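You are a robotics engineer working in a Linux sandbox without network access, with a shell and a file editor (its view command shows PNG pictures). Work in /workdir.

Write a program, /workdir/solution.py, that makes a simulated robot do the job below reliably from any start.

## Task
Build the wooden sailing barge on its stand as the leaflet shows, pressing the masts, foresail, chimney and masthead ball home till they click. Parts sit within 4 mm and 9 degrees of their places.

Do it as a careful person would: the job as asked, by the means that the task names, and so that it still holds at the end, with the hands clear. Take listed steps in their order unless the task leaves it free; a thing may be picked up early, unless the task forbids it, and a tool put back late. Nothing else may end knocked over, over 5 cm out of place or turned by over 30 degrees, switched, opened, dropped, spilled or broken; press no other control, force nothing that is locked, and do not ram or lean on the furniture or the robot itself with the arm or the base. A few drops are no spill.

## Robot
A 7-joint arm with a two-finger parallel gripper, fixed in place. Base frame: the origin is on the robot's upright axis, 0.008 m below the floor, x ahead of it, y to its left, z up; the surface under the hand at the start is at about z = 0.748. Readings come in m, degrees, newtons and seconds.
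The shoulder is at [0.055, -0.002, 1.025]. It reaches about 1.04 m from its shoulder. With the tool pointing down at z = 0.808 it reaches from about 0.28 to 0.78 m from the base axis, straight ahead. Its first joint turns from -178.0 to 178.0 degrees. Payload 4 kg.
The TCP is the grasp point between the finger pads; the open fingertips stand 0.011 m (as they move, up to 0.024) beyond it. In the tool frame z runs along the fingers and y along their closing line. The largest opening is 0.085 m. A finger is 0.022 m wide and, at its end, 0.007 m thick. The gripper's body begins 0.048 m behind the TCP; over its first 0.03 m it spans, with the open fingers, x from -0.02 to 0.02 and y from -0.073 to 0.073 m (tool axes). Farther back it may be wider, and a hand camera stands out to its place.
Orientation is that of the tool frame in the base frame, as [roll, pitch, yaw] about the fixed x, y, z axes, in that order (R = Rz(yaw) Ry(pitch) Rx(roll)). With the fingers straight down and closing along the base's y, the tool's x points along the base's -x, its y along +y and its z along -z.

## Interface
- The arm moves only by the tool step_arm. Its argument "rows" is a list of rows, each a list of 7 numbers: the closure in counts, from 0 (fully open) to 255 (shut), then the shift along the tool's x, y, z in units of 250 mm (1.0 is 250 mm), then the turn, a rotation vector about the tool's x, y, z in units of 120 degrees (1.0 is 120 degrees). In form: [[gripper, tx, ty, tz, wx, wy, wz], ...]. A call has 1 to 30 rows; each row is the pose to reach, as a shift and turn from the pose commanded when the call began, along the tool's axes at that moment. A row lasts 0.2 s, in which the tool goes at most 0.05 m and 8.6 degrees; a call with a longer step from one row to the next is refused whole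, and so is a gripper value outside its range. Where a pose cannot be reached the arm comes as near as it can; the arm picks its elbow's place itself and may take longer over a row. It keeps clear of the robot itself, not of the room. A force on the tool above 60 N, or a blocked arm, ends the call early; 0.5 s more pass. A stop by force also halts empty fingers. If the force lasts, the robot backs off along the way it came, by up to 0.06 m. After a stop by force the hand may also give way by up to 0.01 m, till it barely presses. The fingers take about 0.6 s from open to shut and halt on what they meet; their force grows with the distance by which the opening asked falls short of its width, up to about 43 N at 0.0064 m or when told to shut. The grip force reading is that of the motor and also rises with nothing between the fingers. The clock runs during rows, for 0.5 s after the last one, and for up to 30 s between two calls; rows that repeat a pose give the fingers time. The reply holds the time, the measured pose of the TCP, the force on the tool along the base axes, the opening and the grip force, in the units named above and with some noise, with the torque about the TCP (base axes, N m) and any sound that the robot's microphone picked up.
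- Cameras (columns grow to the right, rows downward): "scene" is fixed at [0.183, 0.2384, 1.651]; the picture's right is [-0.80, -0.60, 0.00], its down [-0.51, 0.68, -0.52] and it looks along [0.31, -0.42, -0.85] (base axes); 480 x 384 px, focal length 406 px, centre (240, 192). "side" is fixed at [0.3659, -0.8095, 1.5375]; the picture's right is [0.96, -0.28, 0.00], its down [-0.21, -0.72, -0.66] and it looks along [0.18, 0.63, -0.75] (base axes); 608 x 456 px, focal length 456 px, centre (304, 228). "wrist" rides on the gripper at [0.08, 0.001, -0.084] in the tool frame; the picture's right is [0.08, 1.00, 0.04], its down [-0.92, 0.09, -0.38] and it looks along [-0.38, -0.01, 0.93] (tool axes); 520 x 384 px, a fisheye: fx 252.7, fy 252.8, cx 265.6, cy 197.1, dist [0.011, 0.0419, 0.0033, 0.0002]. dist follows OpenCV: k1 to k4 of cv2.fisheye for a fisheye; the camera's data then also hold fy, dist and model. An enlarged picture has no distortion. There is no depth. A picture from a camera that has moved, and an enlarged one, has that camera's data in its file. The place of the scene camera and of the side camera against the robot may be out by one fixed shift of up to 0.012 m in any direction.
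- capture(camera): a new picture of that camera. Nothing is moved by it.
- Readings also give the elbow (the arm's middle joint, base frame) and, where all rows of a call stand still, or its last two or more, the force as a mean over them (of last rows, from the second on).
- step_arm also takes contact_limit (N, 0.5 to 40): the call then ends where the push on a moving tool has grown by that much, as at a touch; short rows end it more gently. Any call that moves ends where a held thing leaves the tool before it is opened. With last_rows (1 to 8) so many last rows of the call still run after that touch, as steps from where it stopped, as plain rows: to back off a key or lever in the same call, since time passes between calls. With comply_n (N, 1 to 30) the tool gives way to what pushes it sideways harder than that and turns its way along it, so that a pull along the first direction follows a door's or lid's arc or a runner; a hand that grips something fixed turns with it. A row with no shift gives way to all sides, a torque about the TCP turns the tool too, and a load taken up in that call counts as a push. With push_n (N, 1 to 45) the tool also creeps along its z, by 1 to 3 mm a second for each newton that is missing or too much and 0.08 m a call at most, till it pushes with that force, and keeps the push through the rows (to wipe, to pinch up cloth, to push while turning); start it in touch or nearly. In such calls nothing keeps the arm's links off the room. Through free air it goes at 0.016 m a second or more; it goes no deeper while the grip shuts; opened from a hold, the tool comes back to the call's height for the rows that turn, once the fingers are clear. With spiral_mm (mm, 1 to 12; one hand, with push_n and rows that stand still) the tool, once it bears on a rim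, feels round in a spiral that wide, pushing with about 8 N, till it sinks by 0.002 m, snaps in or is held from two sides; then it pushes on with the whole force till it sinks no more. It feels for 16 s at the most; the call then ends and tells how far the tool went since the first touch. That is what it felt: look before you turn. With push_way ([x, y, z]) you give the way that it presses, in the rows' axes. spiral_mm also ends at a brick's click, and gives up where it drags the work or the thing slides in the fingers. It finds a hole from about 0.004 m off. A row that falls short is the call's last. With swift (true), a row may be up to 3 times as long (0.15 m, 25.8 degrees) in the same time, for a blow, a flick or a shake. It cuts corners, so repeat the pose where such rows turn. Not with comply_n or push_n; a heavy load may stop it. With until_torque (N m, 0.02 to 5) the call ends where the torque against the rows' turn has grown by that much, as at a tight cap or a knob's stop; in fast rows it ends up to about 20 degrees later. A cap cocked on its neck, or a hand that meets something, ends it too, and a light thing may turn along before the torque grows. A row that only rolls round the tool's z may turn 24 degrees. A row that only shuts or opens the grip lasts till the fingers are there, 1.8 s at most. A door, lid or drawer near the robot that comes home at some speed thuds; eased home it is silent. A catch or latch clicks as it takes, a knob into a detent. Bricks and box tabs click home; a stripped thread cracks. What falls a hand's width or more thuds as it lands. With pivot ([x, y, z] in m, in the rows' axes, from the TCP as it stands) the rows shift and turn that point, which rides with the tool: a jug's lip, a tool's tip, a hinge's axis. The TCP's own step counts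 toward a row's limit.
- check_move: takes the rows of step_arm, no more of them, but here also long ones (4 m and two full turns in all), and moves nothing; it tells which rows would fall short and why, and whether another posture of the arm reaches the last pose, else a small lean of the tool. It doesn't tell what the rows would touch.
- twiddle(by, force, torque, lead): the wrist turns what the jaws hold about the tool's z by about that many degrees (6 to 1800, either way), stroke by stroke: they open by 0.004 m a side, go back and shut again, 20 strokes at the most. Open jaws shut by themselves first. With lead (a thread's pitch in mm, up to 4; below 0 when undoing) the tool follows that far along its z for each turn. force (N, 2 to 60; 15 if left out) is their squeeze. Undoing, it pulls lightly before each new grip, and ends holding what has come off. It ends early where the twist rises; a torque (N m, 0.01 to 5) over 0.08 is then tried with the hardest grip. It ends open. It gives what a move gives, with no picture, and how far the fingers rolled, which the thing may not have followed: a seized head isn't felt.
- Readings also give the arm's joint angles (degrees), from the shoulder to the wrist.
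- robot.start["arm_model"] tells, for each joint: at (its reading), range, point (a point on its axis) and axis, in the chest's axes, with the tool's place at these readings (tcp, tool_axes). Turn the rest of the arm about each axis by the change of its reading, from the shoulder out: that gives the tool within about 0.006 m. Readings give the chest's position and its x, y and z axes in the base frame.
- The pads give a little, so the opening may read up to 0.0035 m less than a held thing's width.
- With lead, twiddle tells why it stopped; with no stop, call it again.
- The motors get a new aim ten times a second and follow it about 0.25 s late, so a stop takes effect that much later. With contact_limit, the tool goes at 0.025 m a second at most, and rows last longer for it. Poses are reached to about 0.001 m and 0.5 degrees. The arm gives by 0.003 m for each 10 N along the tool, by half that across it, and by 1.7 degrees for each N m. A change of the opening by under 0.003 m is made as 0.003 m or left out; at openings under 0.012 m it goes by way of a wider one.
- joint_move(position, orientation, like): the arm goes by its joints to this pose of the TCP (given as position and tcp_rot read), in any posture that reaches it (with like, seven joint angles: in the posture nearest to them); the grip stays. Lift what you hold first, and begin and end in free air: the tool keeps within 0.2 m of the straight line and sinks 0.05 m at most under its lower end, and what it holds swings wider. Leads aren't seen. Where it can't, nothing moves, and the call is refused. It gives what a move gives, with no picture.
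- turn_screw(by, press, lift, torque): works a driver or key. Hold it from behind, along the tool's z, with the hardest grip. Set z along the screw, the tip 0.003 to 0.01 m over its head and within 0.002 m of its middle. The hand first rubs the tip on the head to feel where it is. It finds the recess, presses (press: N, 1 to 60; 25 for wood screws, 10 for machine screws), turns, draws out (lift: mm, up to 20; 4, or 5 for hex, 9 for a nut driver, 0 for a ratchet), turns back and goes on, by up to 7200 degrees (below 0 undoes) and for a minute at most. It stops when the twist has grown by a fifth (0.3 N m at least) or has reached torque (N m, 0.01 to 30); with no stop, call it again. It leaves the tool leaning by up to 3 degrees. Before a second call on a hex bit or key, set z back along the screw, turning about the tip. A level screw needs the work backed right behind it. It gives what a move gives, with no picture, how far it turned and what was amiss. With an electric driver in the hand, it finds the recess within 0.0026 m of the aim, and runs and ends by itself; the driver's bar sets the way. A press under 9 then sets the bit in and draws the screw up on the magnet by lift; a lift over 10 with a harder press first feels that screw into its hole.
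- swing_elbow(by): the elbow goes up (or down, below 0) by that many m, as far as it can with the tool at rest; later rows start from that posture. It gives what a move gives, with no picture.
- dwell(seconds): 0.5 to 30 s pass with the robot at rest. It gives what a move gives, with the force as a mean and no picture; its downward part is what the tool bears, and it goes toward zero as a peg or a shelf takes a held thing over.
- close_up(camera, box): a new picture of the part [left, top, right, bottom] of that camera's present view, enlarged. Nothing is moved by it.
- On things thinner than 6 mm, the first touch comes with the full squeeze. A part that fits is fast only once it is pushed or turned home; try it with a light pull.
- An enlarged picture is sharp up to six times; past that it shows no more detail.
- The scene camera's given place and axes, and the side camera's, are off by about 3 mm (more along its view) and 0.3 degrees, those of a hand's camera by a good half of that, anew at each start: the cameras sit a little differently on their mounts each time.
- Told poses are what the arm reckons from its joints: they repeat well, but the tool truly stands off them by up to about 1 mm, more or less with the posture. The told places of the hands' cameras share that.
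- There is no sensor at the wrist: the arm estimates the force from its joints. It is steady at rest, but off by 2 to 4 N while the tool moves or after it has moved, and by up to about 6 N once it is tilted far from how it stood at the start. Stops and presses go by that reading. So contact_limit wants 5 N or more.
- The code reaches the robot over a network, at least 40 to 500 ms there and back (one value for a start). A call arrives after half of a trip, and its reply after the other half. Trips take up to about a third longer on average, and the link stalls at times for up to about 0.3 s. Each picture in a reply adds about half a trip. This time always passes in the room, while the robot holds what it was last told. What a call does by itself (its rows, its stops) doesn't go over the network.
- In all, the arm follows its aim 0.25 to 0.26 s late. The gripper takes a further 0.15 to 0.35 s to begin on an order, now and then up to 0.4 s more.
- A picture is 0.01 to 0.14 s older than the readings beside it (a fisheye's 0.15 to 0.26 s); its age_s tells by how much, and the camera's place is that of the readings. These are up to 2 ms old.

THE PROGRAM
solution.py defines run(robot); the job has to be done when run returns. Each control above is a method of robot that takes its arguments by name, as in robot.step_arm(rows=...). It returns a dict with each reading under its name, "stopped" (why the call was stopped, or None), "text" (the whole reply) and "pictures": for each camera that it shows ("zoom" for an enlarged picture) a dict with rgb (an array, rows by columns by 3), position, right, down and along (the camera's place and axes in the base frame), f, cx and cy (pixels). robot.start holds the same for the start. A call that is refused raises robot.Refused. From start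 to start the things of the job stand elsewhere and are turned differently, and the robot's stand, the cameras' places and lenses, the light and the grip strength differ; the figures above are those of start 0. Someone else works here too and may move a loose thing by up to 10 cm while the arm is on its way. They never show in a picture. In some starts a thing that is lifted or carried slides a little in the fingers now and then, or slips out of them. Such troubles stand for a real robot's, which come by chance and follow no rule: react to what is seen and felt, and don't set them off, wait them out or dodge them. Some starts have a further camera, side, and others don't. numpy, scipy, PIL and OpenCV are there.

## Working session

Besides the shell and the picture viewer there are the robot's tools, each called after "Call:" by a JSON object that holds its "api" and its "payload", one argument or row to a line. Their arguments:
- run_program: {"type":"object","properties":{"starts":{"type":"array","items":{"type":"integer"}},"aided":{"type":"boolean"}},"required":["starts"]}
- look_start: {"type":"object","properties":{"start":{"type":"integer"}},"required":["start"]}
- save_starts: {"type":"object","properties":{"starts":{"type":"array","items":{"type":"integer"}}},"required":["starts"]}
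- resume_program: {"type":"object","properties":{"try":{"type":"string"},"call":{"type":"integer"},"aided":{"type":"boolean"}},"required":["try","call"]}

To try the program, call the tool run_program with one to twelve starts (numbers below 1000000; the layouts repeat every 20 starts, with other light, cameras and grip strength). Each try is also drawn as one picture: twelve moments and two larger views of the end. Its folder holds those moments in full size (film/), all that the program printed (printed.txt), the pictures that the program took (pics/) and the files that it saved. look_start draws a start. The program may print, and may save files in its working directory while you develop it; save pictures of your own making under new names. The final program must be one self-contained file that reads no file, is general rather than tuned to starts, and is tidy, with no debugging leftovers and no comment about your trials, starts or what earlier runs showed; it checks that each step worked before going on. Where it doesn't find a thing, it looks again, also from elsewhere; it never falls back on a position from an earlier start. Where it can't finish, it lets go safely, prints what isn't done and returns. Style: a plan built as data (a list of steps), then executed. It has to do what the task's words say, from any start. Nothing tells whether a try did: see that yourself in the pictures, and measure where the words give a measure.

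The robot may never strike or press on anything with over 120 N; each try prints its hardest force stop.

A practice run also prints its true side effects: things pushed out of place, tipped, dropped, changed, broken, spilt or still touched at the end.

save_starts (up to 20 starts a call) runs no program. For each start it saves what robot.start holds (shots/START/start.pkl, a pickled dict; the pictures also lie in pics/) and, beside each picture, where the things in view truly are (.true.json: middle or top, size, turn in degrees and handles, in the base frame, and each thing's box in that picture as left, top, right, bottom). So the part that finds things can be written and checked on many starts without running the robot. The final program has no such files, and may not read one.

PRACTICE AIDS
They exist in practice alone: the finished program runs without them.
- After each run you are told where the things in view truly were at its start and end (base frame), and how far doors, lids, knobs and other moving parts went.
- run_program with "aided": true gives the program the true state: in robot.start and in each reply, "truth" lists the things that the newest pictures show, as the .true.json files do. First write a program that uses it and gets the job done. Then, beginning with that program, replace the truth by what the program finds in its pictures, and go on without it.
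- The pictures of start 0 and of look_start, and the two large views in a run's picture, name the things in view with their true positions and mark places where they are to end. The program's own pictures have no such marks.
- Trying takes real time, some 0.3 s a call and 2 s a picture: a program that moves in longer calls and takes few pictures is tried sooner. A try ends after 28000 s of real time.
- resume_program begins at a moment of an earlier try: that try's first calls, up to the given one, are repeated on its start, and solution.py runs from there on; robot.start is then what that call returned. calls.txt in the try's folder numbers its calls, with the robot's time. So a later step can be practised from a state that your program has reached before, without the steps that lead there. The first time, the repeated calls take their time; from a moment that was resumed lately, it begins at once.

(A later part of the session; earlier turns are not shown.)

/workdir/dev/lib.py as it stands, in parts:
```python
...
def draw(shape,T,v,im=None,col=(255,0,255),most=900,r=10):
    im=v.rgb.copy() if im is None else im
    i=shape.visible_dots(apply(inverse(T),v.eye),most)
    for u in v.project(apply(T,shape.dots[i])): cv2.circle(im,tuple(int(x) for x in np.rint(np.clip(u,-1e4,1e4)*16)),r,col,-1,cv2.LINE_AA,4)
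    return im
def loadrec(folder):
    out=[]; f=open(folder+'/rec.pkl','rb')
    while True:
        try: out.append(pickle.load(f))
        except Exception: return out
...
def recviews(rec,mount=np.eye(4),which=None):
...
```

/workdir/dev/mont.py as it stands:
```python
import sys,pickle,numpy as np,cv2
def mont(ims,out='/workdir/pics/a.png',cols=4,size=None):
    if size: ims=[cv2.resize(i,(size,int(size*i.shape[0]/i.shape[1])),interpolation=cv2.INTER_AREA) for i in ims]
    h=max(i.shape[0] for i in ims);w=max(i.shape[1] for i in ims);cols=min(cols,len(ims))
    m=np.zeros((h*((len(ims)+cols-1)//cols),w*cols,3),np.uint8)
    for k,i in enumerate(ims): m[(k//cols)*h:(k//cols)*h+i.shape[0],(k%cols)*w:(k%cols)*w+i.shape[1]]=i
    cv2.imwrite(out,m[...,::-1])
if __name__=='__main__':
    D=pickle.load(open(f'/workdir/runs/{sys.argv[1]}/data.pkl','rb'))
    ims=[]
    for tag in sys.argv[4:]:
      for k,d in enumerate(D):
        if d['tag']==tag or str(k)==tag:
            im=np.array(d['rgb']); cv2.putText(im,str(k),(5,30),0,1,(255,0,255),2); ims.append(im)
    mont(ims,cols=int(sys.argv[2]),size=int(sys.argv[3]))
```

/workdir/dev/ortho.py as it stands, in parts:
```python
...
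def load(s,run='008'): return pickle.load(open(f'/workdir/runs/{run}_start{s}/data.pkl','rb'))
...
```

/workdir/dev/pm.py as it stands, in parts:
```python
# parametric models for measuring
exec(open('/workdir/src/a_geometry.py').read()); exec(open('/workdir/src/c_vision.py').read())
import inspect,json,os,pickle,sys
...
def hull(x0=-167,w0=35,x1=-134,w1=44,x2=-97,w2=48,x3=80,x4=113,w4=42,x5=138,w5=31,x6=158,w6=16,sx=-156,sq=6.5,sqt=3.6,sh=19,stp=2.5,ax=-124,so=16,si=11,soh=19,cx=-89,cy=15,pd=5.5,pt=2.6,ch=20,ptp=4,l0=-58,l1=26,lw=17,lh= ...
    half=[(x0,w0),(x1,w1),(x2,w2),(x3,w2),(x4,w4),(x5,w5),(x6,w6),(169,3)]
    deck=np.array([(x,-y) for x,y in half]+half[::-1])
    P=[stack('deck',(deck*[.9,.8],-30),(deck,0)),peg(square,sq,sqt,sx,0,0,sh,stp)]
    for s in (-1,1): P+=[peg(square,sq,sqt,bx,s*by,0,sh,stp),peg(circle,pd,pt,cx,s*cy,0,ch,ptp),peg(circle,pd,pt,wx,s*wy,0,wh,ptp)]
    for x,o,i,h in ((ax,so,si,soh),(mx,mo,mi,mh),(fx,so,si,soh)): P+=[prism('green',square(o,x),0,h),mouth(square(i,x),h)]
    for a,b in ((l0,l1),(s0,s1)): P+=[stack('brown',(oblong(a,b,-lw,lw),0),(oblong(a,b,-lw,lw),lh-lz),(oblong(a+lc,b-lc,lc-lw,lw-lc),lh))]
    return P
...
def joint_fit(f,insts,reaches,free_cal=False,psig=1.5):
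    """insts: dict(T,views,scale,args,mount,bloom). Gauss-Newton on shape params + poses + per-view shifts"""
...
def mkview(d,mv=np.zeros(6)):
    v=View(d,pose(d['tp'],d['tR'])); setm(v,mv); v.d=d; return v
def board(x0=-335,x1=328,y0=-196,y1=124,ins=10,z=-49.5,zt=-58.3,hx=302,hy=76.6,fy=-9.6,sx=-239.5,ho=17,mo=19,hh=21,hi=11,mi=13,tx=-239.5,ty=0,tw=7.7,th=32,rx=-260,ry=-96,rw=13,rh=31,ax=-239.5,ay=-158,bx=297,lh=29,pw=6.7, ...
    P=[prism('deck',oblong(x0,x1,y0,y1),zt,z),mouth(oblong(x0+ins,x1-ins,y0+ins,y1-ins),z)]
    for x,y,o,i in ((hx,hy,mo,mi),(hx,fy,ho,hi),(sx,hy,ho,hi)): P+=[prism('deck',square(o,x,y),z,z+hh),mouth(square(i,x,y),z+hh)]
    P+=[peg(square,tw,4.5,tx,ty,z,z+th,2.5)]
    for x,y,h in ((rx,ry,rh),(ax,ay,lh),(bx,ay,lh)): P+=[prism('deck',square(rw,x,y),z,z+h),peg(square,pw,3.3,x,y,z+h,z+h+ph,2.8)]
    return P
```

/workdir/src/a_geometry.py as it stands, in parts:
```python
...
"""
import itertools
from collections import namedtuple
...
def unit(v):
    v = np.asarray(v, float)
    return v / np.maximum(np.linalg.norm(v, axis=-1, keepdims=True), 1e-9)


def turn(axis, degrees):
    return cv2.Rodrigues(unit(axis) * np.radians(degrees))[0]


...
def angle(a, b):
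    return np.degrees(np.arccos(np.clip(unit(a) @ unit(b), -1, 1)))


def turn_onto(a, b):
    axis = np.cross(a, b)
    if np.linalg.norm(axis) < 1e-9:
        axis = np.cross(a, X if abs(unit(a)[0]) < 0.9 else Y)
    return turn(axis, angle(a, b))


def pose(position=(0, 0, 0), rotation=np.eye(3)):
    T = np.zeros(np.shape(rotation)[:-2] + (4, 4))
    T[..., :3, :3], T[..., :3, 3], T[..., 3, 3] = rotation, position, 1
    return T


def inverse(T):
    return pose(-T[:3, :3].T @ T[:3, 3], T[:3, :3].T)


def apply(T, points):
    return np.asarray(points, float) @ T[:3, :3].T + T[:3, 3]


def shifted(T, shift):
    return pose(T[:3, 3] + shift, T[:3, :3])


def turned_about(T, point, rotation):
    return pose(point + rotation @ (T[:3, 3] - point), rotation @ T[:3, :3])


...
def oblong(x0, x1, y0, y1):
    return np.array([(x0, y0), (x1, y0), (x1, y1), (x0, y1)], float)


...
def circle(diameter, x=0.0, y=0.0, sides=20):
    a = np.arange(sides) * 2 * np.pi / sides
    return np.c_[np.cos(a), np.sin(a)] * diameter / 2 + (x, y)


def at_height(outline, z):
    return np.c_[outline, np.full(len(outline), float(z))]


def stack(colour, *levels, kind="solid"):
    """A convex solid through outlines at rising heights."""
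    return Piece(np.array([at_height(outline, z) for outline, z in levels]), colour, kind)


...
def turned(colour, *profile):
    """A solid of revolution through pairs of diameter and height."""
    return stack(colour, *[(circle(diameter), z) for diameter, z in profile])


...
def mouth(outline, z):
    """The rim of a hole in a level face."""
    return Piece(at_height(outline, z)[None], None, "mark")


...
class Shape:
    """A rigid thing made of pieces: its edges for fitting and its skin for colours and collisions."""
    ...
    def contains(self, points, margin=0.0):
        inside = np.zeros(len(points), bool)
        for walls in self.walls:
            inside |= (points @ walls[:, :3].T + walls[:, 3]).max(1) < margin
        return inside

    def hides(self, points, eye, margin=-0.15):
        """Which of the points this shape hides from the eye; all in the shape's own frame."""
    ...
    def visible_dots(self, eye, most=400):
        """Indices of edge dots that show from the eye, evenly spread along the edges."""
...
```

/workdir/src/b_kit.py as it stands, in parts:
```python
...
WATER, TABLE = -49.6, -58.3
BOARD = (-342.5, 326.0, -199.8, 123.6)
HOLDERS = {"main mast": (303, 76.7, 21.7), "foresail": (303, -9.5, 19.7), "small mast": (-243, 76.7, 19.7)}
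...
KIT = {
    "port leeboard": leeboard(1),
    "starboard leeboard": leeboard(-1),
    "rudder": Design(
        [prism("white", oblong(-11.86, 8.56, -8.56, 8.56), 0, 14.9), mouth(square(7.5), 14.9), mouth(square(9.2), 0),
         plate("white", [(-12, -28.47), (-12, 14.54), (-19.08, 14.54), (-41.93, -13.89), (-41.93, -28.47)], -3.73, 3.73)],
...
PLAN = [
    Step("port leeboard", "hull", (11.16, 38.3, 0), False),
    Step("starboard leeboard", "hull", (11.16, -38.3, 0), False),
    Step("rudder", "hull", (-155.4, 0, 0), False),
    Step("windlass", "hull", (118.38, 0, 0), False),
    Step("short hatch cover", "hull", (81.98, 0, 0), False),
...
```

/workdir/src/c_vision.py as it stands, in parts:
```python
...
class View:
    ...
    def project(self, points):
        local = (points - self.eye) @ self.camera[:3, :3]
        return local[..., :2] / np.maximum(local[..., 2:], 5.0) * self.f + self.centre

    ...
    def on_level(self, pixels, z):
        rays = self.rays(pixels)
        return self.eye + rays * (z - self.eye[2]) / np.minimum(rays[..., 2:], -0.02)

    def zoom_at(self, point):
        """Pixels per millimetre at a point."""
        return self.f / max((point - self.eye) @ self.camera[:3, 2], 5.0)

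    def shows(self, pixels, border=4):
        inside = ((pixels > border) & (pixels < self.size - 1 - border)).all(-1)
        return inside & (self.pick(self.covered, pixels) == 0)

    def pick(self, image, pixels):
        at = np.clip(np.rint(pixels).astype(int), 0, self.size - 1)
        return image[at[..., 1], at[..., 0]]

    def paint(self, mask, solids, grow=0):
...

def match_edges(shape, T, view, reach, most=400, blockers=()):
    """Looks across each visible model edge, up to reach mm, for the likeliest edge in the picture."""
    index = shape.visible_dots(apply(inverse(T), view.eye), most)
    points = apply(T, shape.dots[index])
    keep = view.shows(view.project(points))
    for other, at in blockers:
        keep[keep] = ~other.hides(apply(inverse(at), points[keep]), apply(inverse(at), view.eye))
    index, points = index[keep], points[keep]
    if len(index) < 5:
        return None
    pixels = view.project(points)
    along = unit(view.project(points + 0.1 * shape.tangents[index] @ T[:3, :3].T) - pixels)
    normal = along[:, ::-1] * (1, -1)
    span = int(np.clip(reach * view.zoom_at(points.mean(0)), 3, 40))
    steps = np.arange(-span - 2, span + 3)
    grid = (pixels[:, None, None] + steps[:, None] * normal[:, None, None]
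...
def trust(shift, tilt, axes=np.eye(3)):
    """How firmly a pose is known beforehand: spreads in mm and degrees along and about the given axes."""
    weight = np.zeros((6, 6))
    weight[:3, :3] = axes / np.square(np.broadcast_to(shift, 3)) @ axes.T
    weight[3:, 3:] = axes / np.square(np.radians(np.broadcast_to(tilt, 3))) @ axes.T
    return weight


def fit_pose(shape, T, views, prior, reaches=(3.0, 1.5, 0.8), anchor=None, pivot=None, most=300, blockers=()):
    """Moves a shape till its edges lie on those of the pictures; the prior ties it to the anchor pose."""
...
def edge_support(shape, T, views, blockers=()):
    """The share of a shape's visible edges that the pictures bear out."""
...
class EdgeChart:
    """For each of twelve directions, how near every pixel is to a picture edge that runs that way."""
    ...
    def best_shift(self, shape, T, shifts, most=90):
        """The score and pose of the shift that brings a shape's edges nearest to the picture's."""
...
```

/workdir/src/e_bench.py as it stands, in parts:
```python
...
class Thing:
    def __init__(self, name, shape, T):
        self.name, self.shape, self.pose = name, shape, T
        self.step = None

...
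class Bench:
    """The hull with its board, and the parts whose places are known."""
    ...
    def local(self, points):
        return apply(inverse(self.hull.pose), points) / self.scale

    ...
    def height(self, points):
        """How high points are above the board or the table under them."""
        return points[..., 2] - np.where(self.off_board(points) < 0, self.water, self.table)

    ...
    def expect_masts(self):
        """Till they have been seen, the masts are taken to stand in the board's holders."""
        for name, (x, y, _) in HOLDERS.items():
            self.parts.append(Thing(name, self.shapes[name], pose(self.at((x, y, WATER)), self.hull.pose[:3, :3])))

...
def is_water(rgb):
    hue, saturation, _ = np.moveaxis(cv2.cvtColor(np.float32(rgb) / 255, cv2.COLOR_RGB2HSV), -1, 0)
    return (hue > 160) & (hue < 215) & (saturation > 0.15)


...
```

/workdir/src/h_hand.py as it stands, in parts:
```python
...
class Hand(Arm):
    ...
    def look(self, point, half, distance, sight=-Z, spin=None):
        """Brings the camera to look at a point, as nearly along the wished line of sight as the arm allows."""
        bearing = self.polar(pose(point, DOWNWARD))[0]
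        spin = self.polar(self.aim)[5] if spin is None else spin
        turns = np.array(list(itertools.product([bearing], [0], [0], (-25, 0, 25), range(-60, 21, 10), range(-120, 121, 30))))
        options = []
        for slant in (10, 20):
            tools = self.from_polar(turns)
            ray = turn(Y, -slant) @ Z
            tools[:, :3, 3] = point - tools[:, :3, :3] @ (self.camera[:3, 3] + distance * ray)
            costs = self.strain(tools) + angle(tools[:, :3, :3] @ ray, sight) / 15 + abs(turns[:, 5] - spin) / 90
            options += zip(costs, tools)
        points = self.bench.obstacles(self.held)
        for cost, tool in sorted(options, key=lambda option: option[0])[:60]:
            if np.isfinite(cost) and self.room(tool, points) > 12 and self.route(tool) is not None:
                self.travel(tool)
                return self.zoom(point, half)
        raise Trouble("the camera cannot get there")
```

```bash
cd /workdir && grep -v close_up runs/010_start0/log.txt | cut -c1-200; cat > dev/t_v.py <<'E'
exec(open('/workdir/dev/lib.py').read())
d=sys.argv[1]; T,k,m=pickle.load(open(d+'/cal.pkl','rb')); b=Bench(T,k)
V=recviews(loadrec(d),m)
mont([draw(b.board.shape,T,v,draw(b.hull.shape,T,v)) for v in V.values()],cols=6,size=320)
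E
python3 dev/t_v.py runs/010_start1
```

```text
  #1 joint_move 0  t 6.70 [ 232.5 -396.6 1058.3] F [2.1, -0.2, 0.9] op 85.2 j [-66, 17, 1, 84, 0, 79, 0]
  #2 capture
  #3 step_arm 15  t 12.50 [ 626.3 -179.6 1082.8] F [1.0, -0.4, 0.6] op 85.2 j [-24, 33, -14, 56, 9, 82, -5]
  #5 step_arm 19  t 19.50 [ 632.9 -264.8  928.7] F [1.9, 0.7, 0.7] op 85.2 j [-41, 39, -28, 81, 26, 45, 71]
  #7 step_arm 8  t 22.90 [ 632.7 -193.7  915.5] F [1.1, -0.9, 0.5] op 85.2 j [-53, 54, -46, 67, 10, 65, 99]
  #9 step_arm 16  t 27.60 [ 546.  -202.3  877.4] F [0.9, 0.9, -1.8] op 85.2 j [-82, 51, -57, 119, -29, 1, 59]
  #11 step_arm 9  t 31.20 [ 614.6 -199.3  938.6] F [0.6, 1.1, 0.6] op 85.2 j [-22, 36, -4, 77, 2, 57, -2]
  #13 step_arm 16  t 36.00 [ 645.6 -122.2  950. ] F [1.3, -2.0, 1.2] op 85.2 j [-24, 41, 3, 71, -31, 69, -62]
  #15 step_arm 11  t 39.80 [ 661.7 -213.3  917.1] F [1.5, 0.0, 0.3] op 85.2 j [13, 47, 36, 76, 5, 49, -107]
[[   0.02    1.      0.    674.14]
 [  -1.      0.02   -0.   -192.69]
 [  -0.     -0.      1.    806.02]
 [   0.      0.      0.      1.  ]] 1.00 [[ 1.    0.   -0.   -0.48]
 [-0.    1.    0.   -2.  ]
 [ 0.   -0.    1.   -0.18]
 [ 0.    0.    0.    1.  ]]
  #17 step_arm 19  t 46.10 [ 682.4 -511.5  989.2] F [1.2, 0.5, 0.2] op 85.2 j [-39, 53, 1, 40, -2, 57, 1]
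  #19 step_arm 6  t 49.00 [ 707.8 -356.2 1001.2] F [0.6, 0.6, 1.3] op 85.2 j [-29, 50, 0, 42, 0, 69, 0]
  #21 step_arm 7  t 52.10 [ 682.  -171.9 1010.6] F [1.2, 0.1, 0.7] op 85.2 j [-17, 41, -4, 53, 3, 75, -2]
  #23 step_arm 7  t 55.10 [ 675.3    0.7 1010.8] F [1.2, -1.5, 0.0] op 85.2 j [-4, 37, -8, 62, 5, 71, -3]
  #25 step_arm 7  t 58.20 [ 673.7  172.  1010.6] F [-1.1, -1.5, 0.0] op 85.2 j [11, 41, -11, 55, 8, 75, -4]
  #27 step_arm 7  t 61.20 [ 475.4  161.6 1010.3] F [0.2, -0.7, 0.5] op 85.2 j [10, 14, -15, 98, 5, 58, -5]
  #29 step_arm 7  t 64.30 [ 476.6   -3.  1010.9] F [2.0, -0.6, -0.2] op 85.2 j [-5, 10, -5, 102, 1, 57, -1]
  #31 step_arm 7  t 68.10 [ 486.1 -167.6 1010.8] F [1.2, -1.2, -0.1] op 85.2 j [-18, 15, 5, 96, -2, 59, 1]
  #33 step_arm 7  t 71.00 [ 497.3 -344.1 1011.7] F [1.3, 0.1, 1.4] op 85.2 j [-33, 28, 9, 77, -5, 65, 4]
  #35 step_arm 7  t 74.00 [ 522.9 -536.5 1000.9] F [0.3, -0.6, 0.6] op 85.2 j [-44, 44, 12, 53, -10, 64, 5]
  #37 step_arm 8  t 77.20 [ 325.7 -518.4 1010.6] F [0.5, 0.5, -0.4] op 85.2 j [-54, 32, 16, 71, -9, 68, 6]
  #39 step_arm 7  t 81.00 [ 312.2 -335.8 1011.6] F [-0.1, -0.8, -0.1] op 85.2 j [-42, 10, 13, 102, -3, 58, 3]
  #41 step_arm 7  t 84.10 [ 293.2 -160.3 1011.4] F [1.2, -1.9, 0.4] op 85.2 j [-31, -8, 3, 122, 1, 56, -1]
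  #43 step_arm 7  t 87.00 [ 277.4   -5.6 1011.4] F [1.1, 0.9, 1.1] op 85.2 j [-18, -18, -11, 128, -5, 60, 8]
  #45 step_arm 7  t 89.90 [ 283.   147.  1011.3] F [1.6, -2.3, 0.9] op 85.2 j [-2, -11, -28, 123, -8, 58, 11]
```

View /workdir/pics/a.png

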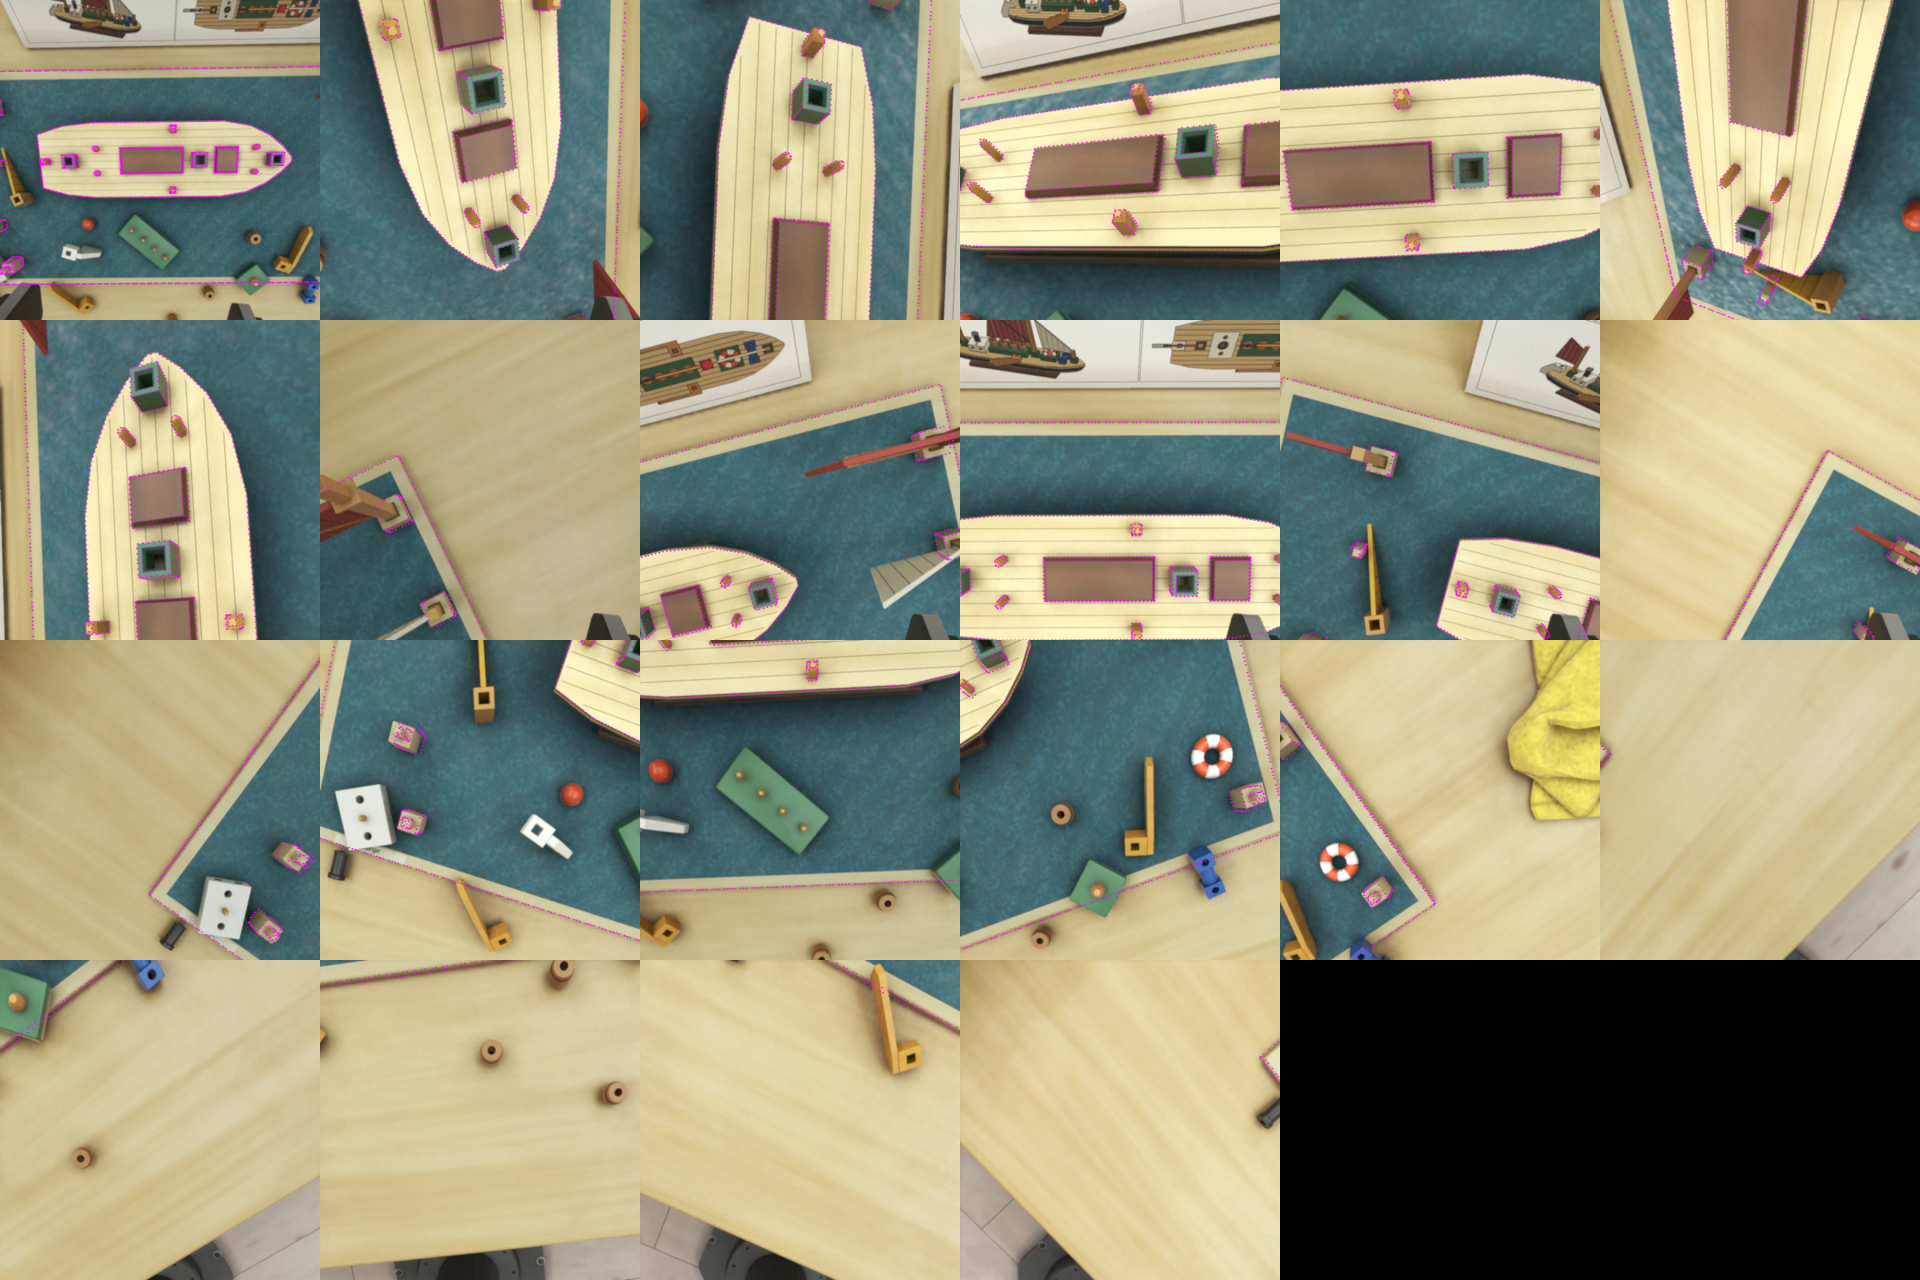

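```bash
cd /workdir && cat > src/f_spot.py <<'E'
# ---------------------------------------------------------------- telling the parts in pictures

# Ranges of hue, saturation and brightness.
COLOURS = {
    "red": ((-25, 12), (0.5, 1), (0.1, 1)),
    "rust": ((-20, 20), (0.35, 1), (0.1, 1)),
    "wood": ((14, 48), (0.33, 1), (0.12, 1)),
    "ochre": ((22, 55), (0.45, 1), (0.12, 1)),
    "green": ((80, 165), (0.17, 1), (0.08, 1)),
    "blue": ((212, 255), (0.35, 1), (0.08, 1)),
    "white": ((-60, 300), (0, 0.25), (0.35, 1)),
    "black": ((-60, 300), (0, 0.4), (0, 0.36)),
}
SURE, LIKELY = 0.68, 0.5


def likeness(rgb, colour):
    """How well pixels pass for one of the kit's colours, from 0 to 1."""
    if colour == "striped":
        return np.maximum(likeness(rgb, "red"), likeness(rgb, "white"))
    hsv = cv2.cvtColor(np.float32(rgb).reshape(1, -1, 3) / 255, cv2.COLOR_RGB2HSV).reshape(np.shape(rgb))
    hsv[..., 0] = (hsv[..., 0] + 60) % 360 - 60
    low, high = np.transpose(COLOURS[colour])
    return np.clip(1 + np.minimum(hsv - low, high - hsv) / (10, 0.12, 0.1), 0, 1).prod(-1)


def colour_support(shape, T, views, blockers=()):
    """The share of a shape's visible skin that has the right colour in the pictures."""
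    found = [np.zeros(1)]
    for view in views:
        eye = apply(inverse(T), view.eye)
        index = np.flatnonzero((unit(eye - shape.skin) * shape.normals).sum(1) > 0.4)
        index = index[::len(index) // 150 + 1]
        index = index[~shape.hides(shape.skin[index], eye) & in_sight(apply(T, shape.skin[index]), view, blockers)]
        rgb = view.pick(view.smooth, view.project(apply(T, shape.skin[index])))
        found += [likeness(rgb[shape.colours[index] == colour], colour) for colour in set(shape.colours[index])]
    return float(np.concatenate(found).mean())


def agreement(shape, T, views, blockers=()):
    return edge_support(shape, T, views, blockers) * min(1.0, 0.3 + colour_support(shape, T, views, blockers))


@functools.lru_cache(maxsize=None)
def rest_turns(name):
    """The rotations in which a part can lie on a level top."""
    shape = Shape(KIT[name].pieces)
    grid = shape.middle + np.stack(np.meshgrid(*[np.linspace(-0.5, 0.5, 30)] * 3), -1).reshape(-1, 3) * np.ptp(shape.corners, 0)
    weight = grid[shape.contains(grid)].mean(0) if shape.walls else shape.middle
    faces = np.unique(ConvexHull(shape.corners).equations.round(3), axis=0)
    ups = []
    for face in faces[np.argsort(faces[:, 2])]:
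        up = -unit(face[:3])
        lying = (shape.corners - weight) @ turn_onto(up, Z).T
        foot = cv2.convexHull(np.float32(lying[lying[:, 2] < lying[:, 2].min() + 0.2, :2]))
        alike = any(angle(turn(Z, 360 * k / KIT[name].turns) @ up, other) < 10 for other in ups for k in range(KIT[name].turns))
        if cv2.pointPolygonTest(foot, (0, 0), True) > -0.6 and not alike:
            ups.append(up)
    return [turn_onto(up, Z) for up in ups] if shape.walls else [np.eye(3)]


def unexplained(bench, view, known):
    """Where a picture has clear edges that belong neither to the board nor to the known things."""
    zoom = view.zoom_at(view.on_level(view.size / 2, bench.water))
    disc = [cv2.getStructuringElement(cv2.MORPH_ELLIPSE, (2 * int(r * zoom) + 1,) * 2) for r in (1.5, 4, 20)]
    edges = cv2.Canny(np.uint8(view.smooth), 25, 60, L2gradient=True) > 0
    explained = cv2.erode(np.uint8(is_water(view.smooth)), disc[0]) | view.covered
    for inset in (0, RIM):
        rim = np.add(BOARD, (inset, -inset, inset, -inset))
        points = np.linspace(oblong(*rim), np.roll(oblong(*rim), -1, 0), 30, axis=1).reshape(-1, 2)
        cv2.polylines(explained, [np.int32(view.project(bench.at(at_height(points, WATER))))], True, 1, int(4 * zoom))
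    for thing in known:
        view.paint(explained, [apply(thing.pose, solid) for solid in thing.shape.solids[thing is bench.board:]], 2 * zoom)
    _, labels, stats, _ = cv2.connectedComponentsWithStats(np.uint8(edges & (explained == 0)))
    marks = np.uint8((labels > 0) & (stats[labels, cv2.CC_STAT_AREA] > 7 * zoom))
    return cv2.dilate(cv2.morphologyEx(marks, cv2.MORPH_CLOSE, disc[2], borderValue=0), disc[1])


def guesses(bench, view, chart, region, name):
    """Rough poses in which a part may lie with its middle in a region of the picture."""
    shape = bench.shapes[name]
    zoom = view.zoom_at(view.on_level(view.size / 2, bench.water))
    stride = max(2, int(1.7 * zoom))
    tones = {"red" if colour == "striped" else colour for colour in shape.colours}
    tinted = np.max([likeness(view.smooth[::stride, ::stride], tone) for tone in tones], 0)
    width = int(min(shape.radius, 20) * 1.4 * zoom / stride)
    pixels = np.argwhere((cv2.blur(tinted, (width, width)) > 0.13) & (region[::stride, ::stride] > 0))[:, ::-1] * stride
    found = []
    while len(pixels) > 12:
        near = np.linalg.norm(pixels - pixels[0], axis=1) < 40 * zoom
        near |= np.linalg.norm(pixels - pixels[near].mean(0), axis=1) < 35 * zoom
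        group, pixels = pixels[near], pixels[~near]
        spot = view.on_level(group.mean(0), bench.water)
        for rest in rest_turns(name):
            level = spot[2] - bench.height(spot) - ((shape.corners - shape.middle) @ rest[2]).min()
            places = view.on_level(group, level)
            middle = places.mean(0)
            span = 360 / KIT[name].turns if abs(rest[2, 2]) > 0.99 else 360
            turns = [turn(Z, yaw) @ rest for yaw in np.arange(0, span, np.clip(330 / shape.radius, 5, 15))]
            trials = [chart.best_shift(shape, pose(middle - R @ shape.middle, R), places - middle) for R in turns]
            found += sorted(trials, key=lambda trial: -trial[0])[:2]
    return [(score * min(1.0, 0.4 + colour_support(shape, T, [view])), T) for score, T in found if score > 0.45]


def showing(views, point):
    """The pictures that show a point, the closest look first."""
    return sorted((view for view in views if view.shows(view.project(point))), key=lambda view: -view.zoom_at(point))


def fit_lying(bench, name, T, views, blockers):
    """Fits a loose part so that it rests on the board or the table, level unless leaning fits better."""
    shape = bench.shapes[name]
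    views = showing(views, apply(T, shape.middle))[:3]
    if not views:
        return 0.0, T

    def settled(T, tilt):
        for reaches in ((3.0, 2.0), (1.5, 0.8)):
            sight = apply(T, shape.middle) - views[0].eye
            T = shifted(T, -sight / sight[2] * bench.height(apply(T, shape.cloud)).min())
            T = fit_pose(shape, T, views, trust((10, 10, 0.3 + tilt / 10), (tilt, tilt, 15)), reaches, blockers=blockers)
        return agreement(shape, T, views, blockers) - 0.02 * abs(bench.height(apply(T, shape.cloud)).min()), T

    ups = [turn(Z, 360 * k / KIT[name].turns) @ rest[2] for rest in rest_turns(name) for k in range(KIT[name].turns)]
    up = T[:3, :3] @ max(ups, key=lambda up: up @ T[2, :3])
    level = settled(turned_about(T, apply(T, shape.middle), turn_onto(up, Z)), 0.5)
    leaning = settled(fit_pose(shape, T, views, trust(8, 12), (4.0, 3.0), blockers=blockers), 10)
    return level if level[0] > leaning[0] - 0.03 else (leaning[0] - 0.03, leaning[1])


def overlap(a, b):
    """The larger share of either thing that lies in the other's place."""
    if np.linalg.norm(a.middle() - b.middle()) > a.shape.radius + b.shape.radius:
        return 0.0
    clouds = [apply(thing.pose, thing.shape.cloud)[:, :2] for thing in (a, b)]
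    return max((cKDTree(one).query(other)[0] < 2).mean() for one, other in (clouds, clouds[::-1]))


def spot_parts(bench, views, names, known, near=None):
    """Finds parts of these names, each name at most as often as it is listed; near is a point and a radius."""
    known = [bench.hull, bench.board] + known
    blockers = [(thing.shape, thing.pose) for thing in known]
    trials = {name: [] for name in names}
    for view in views if near is None else views[:1]:
        region = unexplained(bench, view, known)
        ground = view.on_level(np.indices(view.size).T, bench.water + 5)
        region[bench.local(ground)[..., 1] > 145] = 0
        if near is not None:
            region[np.linalg.norm(ground - view.on_level(view.project(near[0]), bench.water + 5), axis=-1) > near[1]] = 0
        chart = EdgeChart(view, 2.0 * view.zoom_at(view.on_level(view.size / 2, bench.water)))
        for name in trials:
            trials[name] += guesses(bench, view, chart, region, name)
    fits = []
    for name, rough in trials.items():
        for _, T in sorted(rough, key=lambda trial: -trial[0])[:4 + 6 * names.count(name)]:
            score, T = fit_lying(bench, name, T, views, blockers)
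            fits.append(Thing(name, bench.shapes[name], T, score))
    found, wanted = [], list(names)
    for part in sorted(fits, key=lambda part: -part.score):
        if part.score > LIKELY and part.name in wanted and all(overlap(part, other) < 0.5 for other in found):
            wanted.remove(part.name)
            found.append(part)
    return found


E
python3 - <<'E'
import re
def sub(f,a,b):
    s=open(f).read(); assert a in s,(f,a); open(f,'w').write(s.replace(a,b))
sub('src/a_geometry.py','import itertools','import functools\nimport itertools')
sub('src/b_kit.py','BOARD = (-342.5, 326.0, -199.8, 123.6)','BOARD, RIM = (-342.5, 326.0, -199.8, 123.6), 10.4')
sub('src/e_bench.py','''name, shape, T):
        self.name, self.shape, self.pose = name, shape, T''','''name, shape, T, score=0.0):
        self.name, self.shape, self.pose, self.score = name, shape, T, score''')
sub('src/c_vision.py','''    keep = view.shows(view.project(points))
    for other, at in blockers:
        keep[keep] = ~other.hides(apply(inverse(at), points[keep]), apply(inverse(at), view.eye))
''','''    keep = in_sight(points, view, blockers)
''')
sub('src/c_vision.py','''def match_edges(''','''def in_sight(points, view, blockers):
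    """Which points lie in the picture, and behind none of the blockers (pairs of shape and pose)."""
    keep = view.shows(view.project(points))
    sight = unit(points - view.eye)
    for other, at in blockers:
        offset = apply(at, other.middle) - view.eye
        test = keep & (offset @ offset - (sight @ offset) ** 2 < other.radius ** 2)
        if test.any():
            keep[test] = ~other.hides(apply(inverse(at), points[test]), apply(inverse(at), view.eye))
    return keep


def match_edges(''')
sub('src/h_hand.py','range(-120, 121, 30))))','spin + np.arange(-120, 121, 30))))')
E
cat > dev/sub.py <<'E'
def sub(f,a,b,n=1):
    f='/workdir/'+f; s=open(f).read(); assert a in s,(f,a); assert n is None or s.count(a)==n,(f,a,s.count(a)); open(f,'w').write(s.replace(a,b))
def between(f,a,b,new):
    f='/workdir/'+f; s=open(f).read(); i=s.index(a); j=s.index(b,i+1) if b else len(s); open(f,'w').write(s[:i]+new+s[j:])
E
cat >> dev/lib.py <<'E'
TN={'port leeboard':'leeboard','starboard leeboard':'leeboard','barrel':'toy barrel','chimney':'stove chimney'}
def things(t): return t['things'] if isinstance(t,dict) else (t or [])
def versus(p,truth):
    c=[np.array(t['centre'])*1000 for t in truth if t['name']==TN.get(p.name,p.name)]
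    return min((p.middle()-x for x in c),key=np.linalg.norm) if c else None
def crop(v,shape,T,size=240,half=None,text=''):
    c=apply(T,shape.middle); half=(half or shape.radius*1.3+5)*v.zoom_at(c); u=v.project(c); k=size/2/half
    M=np.array([[k,0,size/2-k*u[0]],[0,k,size/2-k*u[1]]]); im=cv2.warpAffine(v.rgb,M,(size,size),flags=cv2.INTER_CUBIC)
    i=shape.visible_dots(apply(inverse(T),v.eye),250)
    for q in v.project(apply(T,shape.dots[i])): cv2.circle(im,tuple(int(x) for x in np.rint((M[:,:2]@q+M[:,2])*16)),10,(255,0,255),-1,cv2.LINE_AA,4)
    cv2.putText(im,text,(2,14),0,.45,(0,0,0),3); cv2.putText(im,text,(2,14),0,.45,(255,255,255),1)
    return im
E
cat > dev/t_spot.py <<'E'
exec(open('/workdir/dev/lib.py').read())
ims=[]
for d in sys.argv[1:]:
    T,k,m=pickle.load(open(d+'/cal.pkl','rb')); b=Bench(T,k); b.expect_masts()
    V=list(recviews(loadrec(d),m).values())[7:22]
    truth=[t for v in V for t in things(v.truth)]
    names=[s.part for s in PLAN if s.part not in HOLDERS]
    t=time.time(); F=spot_parts(b,V,names,b.parts); print(d,'time %.0f'%(time.time()-t),len(F),'table',b.table, 'missing',[n for n in set(names) if names.count(n)>[p.name for p in F].count(n)])
    for p in F:
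        print('  ',p.name,'%.2f'%p.score,versus(p,truth),'tilt %.0f'%angle(p.pose[:3,2],Z))
        v=min(showing(V,p.middle()),key=lambda v:np.linalg.norm(v.project(p.middle())-260))
        ims.append(crop(v,p.shape,p.pose,200,text='%s %.2f'%(p.name[:14],p.score)))
mont(ims,cols=8)
E
python3 -c "
exec(open('/workdir/dev/lib.py').read())
for n in KIT: print(n,*[r[2] for r in rest_turns(n)])
"; python3 dev/t_spot.py runs/010_start0 runs/010_start2
```

```text
port leeboard [-0.37  0.    0.93] [-0.38 -0.29  0.88] [0.   0.81 0.58] [ 0. -1.  0.] [0.31 0.95 0.  ] [-1.  0.  0.] [ 0.3   0.   -0.95]
starboard leeboard [-0.37  0.    0.93] [-0.38  0.29  0.88] [ 0.   -0.81  0.58] [0. 1. 0.] [ 0.31 -0.95  0.  ] [-1.  0.  0.] [ 0.3   0.   -0.95]
rudder [0. 0. 1.] [-0.81  0.    0.59] [0.   0.99 0.17] [ 0.   -0.99  0.17] [ 0.16 -0.99  0.  ] [0.16 0.99 0.  ] [ 0.78  0.   -0.63] [ 0.05  0.   -1.  ]
windlass [0. 0. 1.] [1. 0. 0.] [0. 1. 0.] [ 0.  0. -1.]
short hatch cover [0. 0. 1.] [1. 0. 0.] [0. 1. 0.] [-0.62  0.   -0.78] [-0.    0.58 -0.81] [-0.32 -0.32 -0.89] [ 0.32 -0.32 -0.89] [ 0.  0. -1.]
long hatch cover [0. 0. 1.] [1. 0. 0.] [0. 1. 0.] [ 0.    0.58 -0.82] [ 0.  0. -1.]
deck cabin [0. 0. 1.] [1. 0. 0.] [0. 1. 0.] [-0.52  0.   -0.85] [ 0.   -0.42 -0.91] [ 0.16 -0.31 -0.94] [-0.16 -0.31 -0.94] [ 0.  0. -1.]
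barrel [0. 0. 1.] [ 0.16 -0.99  0.03] [ 0.  0. -1.]
lifebuoy [0. 0. 1.]
chimney [0. 0. 1.] [ 0.99 -0.16  0.06] [ 0.  0. -1.]
foresail [0.45 0.   0.89] [1.   0.   0.08] [0.03 1.   0.  ] [ 0.03 -1.    0.  ] [-0.67  0.   -0.74]
main mast [0.39 0.   0.92] [ 0.04 -1.    0.02] [0.04 1.   0.02] [-1.    0.    0.02] [ 0.97  0.   -0.26] [ 0.46  0.   -0.89]
small mast [0.56 0.   0.83] [ 0.04 -1.    0.  ] [-1.  0.  0.] [0.04 1.   0.  ] [ 0.98  0.   -0.2 ] [-0.05  0.   -1.  ]
topsail [0.09 0.   1.  ] [ 0.08 -1.   -0.  ] [ 0.08  1.   -0.  ] [-1.  0.  0.] [ 0.34  0.   -0.94]
masthead ball [0. 0. 1.] [ 0.78 -0.4   0.49] [0.71 0.71 0.07] [-0.45  0.88 -0.18] [ 0.64  0.32 -0.7 ] [ 0.  0. -1.]
runs/010_start0 time 127 15 table 747.9046160223336 missing []
   barrel 0.93 [ 0.04 -0.06 -0.51] tilt 1
   deck cabin 0.92 [-0.65 -0.14 -0.71] tilt 0
   barrel 0.89 [-0.4   0.7  -0.37] tilt 0
   short hatch cover 0.86 [-0.44  0.92 -0.28] tilt 1
   barrel 0.85 [-0.83  0.    0.1 ] tilt 0
   topsail 0.84 [-0.33  0.12 -0.36] tilt 5
   starboard leeboard 0.82 [-0.8   0.34 -0.86] tilt 91
   barrel 0.80 [-0.75 -0.17  0.59] tilt 0
   lifebuoy 0.79 [-0.66 -0.13 -0.86] tilt 0
   masthead ball 0.75 None tilt 5
   long hatch cover 0.75 [-0.35  0.24  0.41] tilt 0
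   windlass 0.74 [-0.1   0.79 -0.11] tilt 13
   rudder 0.71 [-0.62 -0.15 -0.09] tilt 0
   port leeboard 0.66 [-0.98 -0.32  2.28] tilt 92
   chimney 0.64 [-0.54  0.52  0.06] tilt 86
runs/010_start2 time 132 15 table 737.6188809849714 missing []
   deck cabin 0.92 [ 0.92  0.36 -0.94] tilt 0
   topsail 0.84 [ 0.74  0.12 -0.02] tilt 5
   masthead ball 0.82 None tilt 0
   starboard leeboard 0.77 [ 0.15  0.73 -0.04] tilt 22
   long hatch cover 0.77 [ 0.1   0.22 -0.6 ] tilt 1
   short hatch cover 0.73 [ 0.14 -0.08  0.23] tilt 12
   port leeboard 0.71 [ 0.43 -0.17 -0.79] tilt 22
   rudder 0.70 [ 0.4   0.42 -1.1 ] tilt 0
   barrel 0.70 [ 0.25 -0.52 -1.  ] tilt 0
   barrel 0.70 [ 1.81 -0.23 -0.65] tilt 7
   lifebuoy 0.69 [0.97 0.   0.34] tilt 0
   barrel 0.67 [ 1.48  0.17 -1.11] tilt 4
   windlass 0.65 [ 0.25  0.45 -1.14] tilt 0
   chimney 0.57 [ 0.89 -0.   -1.13] tilt 86
   barrel 0.56 [ 0.89 -0.3  -0.51] tilt 86
```

View /workdir/pics/a.png

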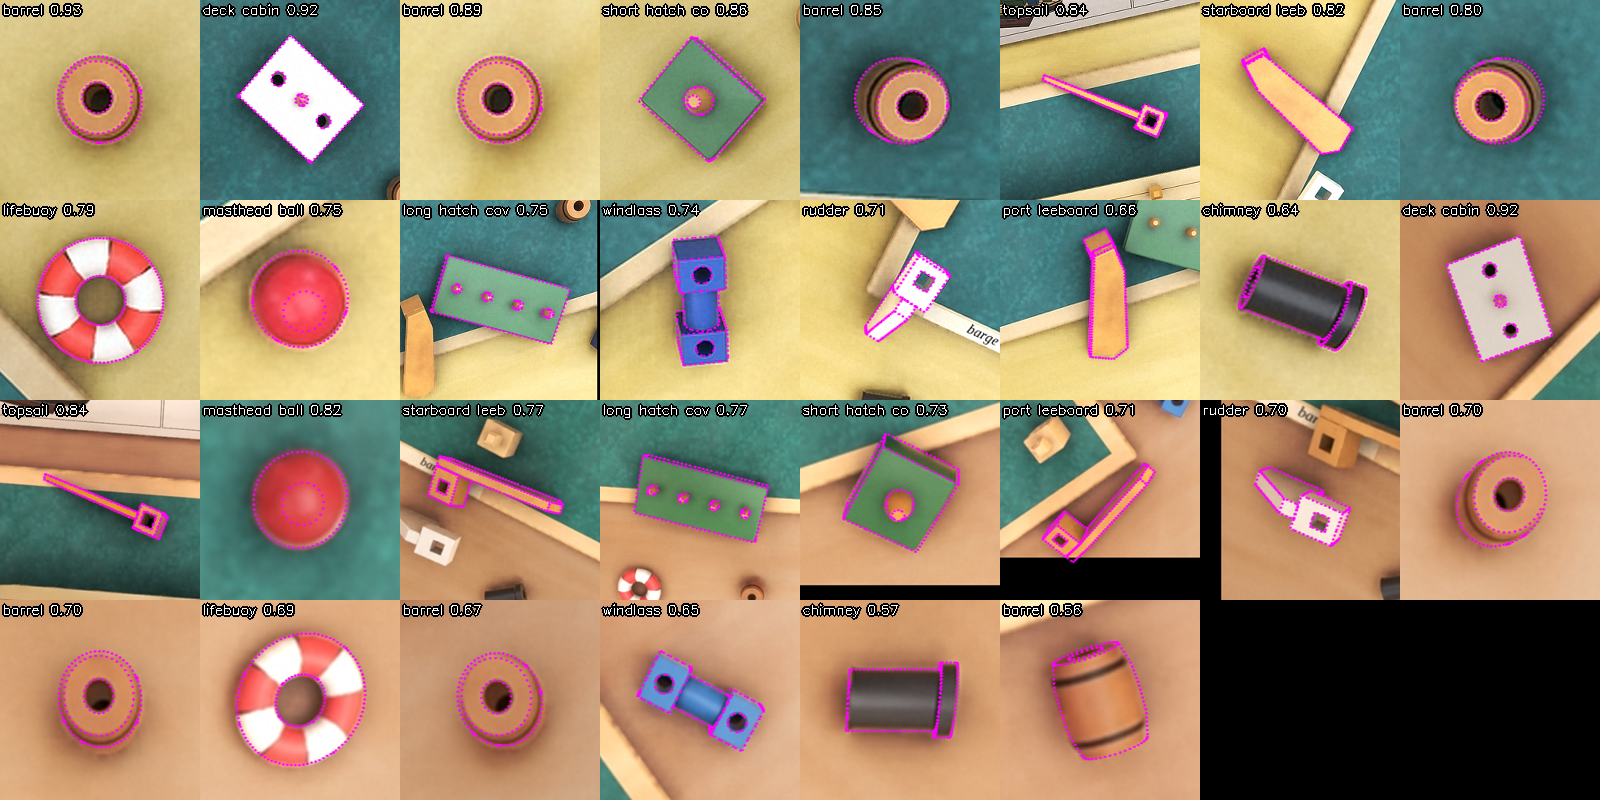

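```bash
cd /workdir && cat > dev/fit_barrel.py <<'E'
exec(open('/workdir/dev/pm.py').read())
cal=pickle.load(open('dev/cal.pkl','rb'))
def barrel2(d0=15.8,d1=18.6,z1=5.8,d2=19.15,h=23.1,hole=6.82,a=3.6,b=5.6,da=18.2,db=18.9):
    return [turned('wood',(d0,0),(d1,z1),(d2,h/2),(d1,h-z1),(d0,h)),mouth(circle(hole),h),turned('black',(da,a),(db,b)),turned('black',(db,h-b),(da,h-a))]
P=pickle.load(open('dev/poses_all.pkl','rb')); print([k for k in P if 'barrel' in str(k)])
insts=[]
for k in P:
    if 'barrel' in str(k):
        s=[x for x in k if isinstance(x,int)][0]
        T=P[k] if not isinstance(P[k],(dict,tuple)) else P[k][0]
        insts.append(dict(T=T,views=[mkview(d,cal[s]['mv']) for d in load(s) if d['tag']=='barrel'],scale=cal[s]['scale'],bloom=0,mv=cal[s]['mv']))
joint_fit(barrel2,insts,[.8,.6,.5,.5,.4,.3,.3])
mont([draw(I['shape'],I['T'],v) for I in insts[:2] for v in I['views'][:4]],cols=4,size=400)
E
OPENBLAS_NUM_THREADS=1 python3 dev/fit_barrel.py; python3 -m cProfile -s cumtime dev/t_spot.py runs/010_start1 | grep -v "^$" | head -60 | cut -c1-150
```

```text
['barrel']
runs/010_start1 time 132 12 table 741.1053413758638 missing ['chimney', 'barrel', 'windlass']
   deck cabin 0.78 [ 1.    0.13 -0.64] tilt 0
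   long hatch cover 0.77 [ -3.28 -11.68  31.84] tilt 92
   short hatch cover 0.77 [ 1.57 -1.1  -1.6 ] tilt 1
   topsail 0.76 [ 0.69  0.02 -1.36] tilt 5
   masthead ball 0.76 None tilt 0
   rudder 0.75 [ 0.45  0.14 -1.79] tilt 0
   barrel 0.75 [ 1.99 -1.6  -1.22] tilt 0
   barrel 0.72 [ 0.74 -0.74 -1.12] tilt 0
   barrel 0.69 [ 0.66 -0.35 -1.13] tilt 0
   starboard leeboard 0.66 [ 0.9  -0.46  0.02] tilt 31
   lifebuoy 0.55 [ 1.28 -1.37  0.4 ] tilt 2
   port leeboard 0.50 [-16.69   8.03  31.3 ] tilt 87
         29689421 function calls (29674760 primitive calls) in 132.625 seconds
   Ordered by: cumulative time
   ncalls  tottime  percall  cumtime  percall filename:lineno(function)
    387/1    0.004    0.000  132.628  132.628 {built-in method builtins.exec}
        1    0.002    0.002  132.628  132.628 t_spot.py:1(<module>)
        1    0.015    0.015  131.749  131.749 f_spot.py:139(spot_parts)
      180    1.655    0.009  123.351    0.685 f_spot.py:79(guesses)
   170280   56.922    0.000  116.260    0.001 c_vision.py:172(best_shift)
   173400    4.707    0.000   25.412    0.000 a_geometry.py:221(visible_dots)
   735277    0.432    0.000   20.641    0.000 fromnumeric.py:51(_wrapfunc)
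   210891    0.271    0.000   19.212    0.000 fromnumeric.py:2241(clip)
   186931    0.109    0.000   18.675    0.000 {method 'clip' of 'numpy.ndarray' objects}
   211071   18.314    0.000   18.621    0.000 _methods.py:98(_clip)
   178952   10.382    0.000   12.859    0.000 a_geometry.py:211(hides)
  2262470    6.573    0.000    6.573    0.000 {method 'reduce' of 'numpy.ufunc' objects}
      130    0.011    0.000    5.989    0.046 f_spot.py:110(fit_lying)
   696215    5.873    0.000    5.873    0.000 c_vision.py:26(project)
      260    0.009    0.000    4.841    0.019 f_spot.py:117(settled)
      650    0.183    0.000    4.675    0.007 c_vision.py:125(fit_pose)
   354574    0.217    0.000    4.330    0.000 {method 'mean' of 'numpy.ndarray' objects}
   354574    1.159    0.000    4.113    0.000 _methods.py:117(_mean)
   414307    1.314    0.000    3.917    0.000 a_geometry.py:20(unit)
     3108    0.725    0.000    3.881    0.001 c_vision.py:71(match_edges)
   173522    0.225    0.000    3.109    0.000 _arraysetops_impl.py:145(unique)
   191919    0.382    0.000    2.805    0.000 a_geometry.py:25(turn)
   173522    0.538    0.000    2.786    0.000 _arraysetops_impl.py:348(_unique1d)
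   423326    1.314    0.000    2.736    0.000 _linalg.py:2623(norm)
   378797    2.279    0.000    2.279    0.000 {method 'astype' of 'numpy.ndarray' objects}
     4585    0.163    0.000    1.787    0.000 c_vision.py:59(in_sight)
   622046    0.275    0.000    1.620    0.000 {method 'max' of 'numpy.ndarray' objects}
   537281    1.146    0.000    1.511    0.000 a_geometry.py:44(pose)
   370398    0.171    0.000    1.473    0.000 {method 'sum' of 'numpy.ndarray' objects}
   173493    1.463    0.000    1.463    0.000 {built-in method numpy._core._multiarray_umath._unique_hash}
       15    0.953    0.064    1.458    0.097 c_vision.py:162(__init__)
   401477    1.323    0.000    1.405    0.000 a_geometry.py:54(apply)
   622139    0.164    0.000    1.346    0.000 _methods.py:41(_amax)
   370398    0.094    0.000    1.302    0.000 _methods.py:49(_sum)
   199719    1.220    0.000    1.220    0.000 {Rodrigues}
   188222    0.685    0.000    1.172    0.000 a_geometry.py:50(inverse)
   457340    0.195    0.000    1.143    0.000 {method 'min' of 'numpy.ndarray' objects}
      260    0.001    0.000    1.041    0.004 f_spot.py:40(agreement)
       56    0.002    0.000    0.990    0.018 __init__.py:1(<module>)
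   174877    0.269    0.000    0.976    0.000 numeric.py:680(flatnonzero)
   457433    0.114    0.000    0.948    0.000 _methods.py:45(_amin)
   173483    0.118    0.000    0.932    0.000 fromnumeric.py:2879(cumsum)
   174700    0.290    0.000    0.893    0.000 a_geometry.py:58(shifted)
       12    0.019    0.002    0.779    0.065 f_spot.py:44(rest_turns)Traceback (most recent call last):
  File "/workdir/dev/fit_barrel.py", line 9, in <module>
    s=[x for x in k if isinstance(x,int)][0]
      ~~~~~~~~~~~~~~~~~~~~~~~~~~~~~~~~~~~^^^
IndexError: list index out of range
```

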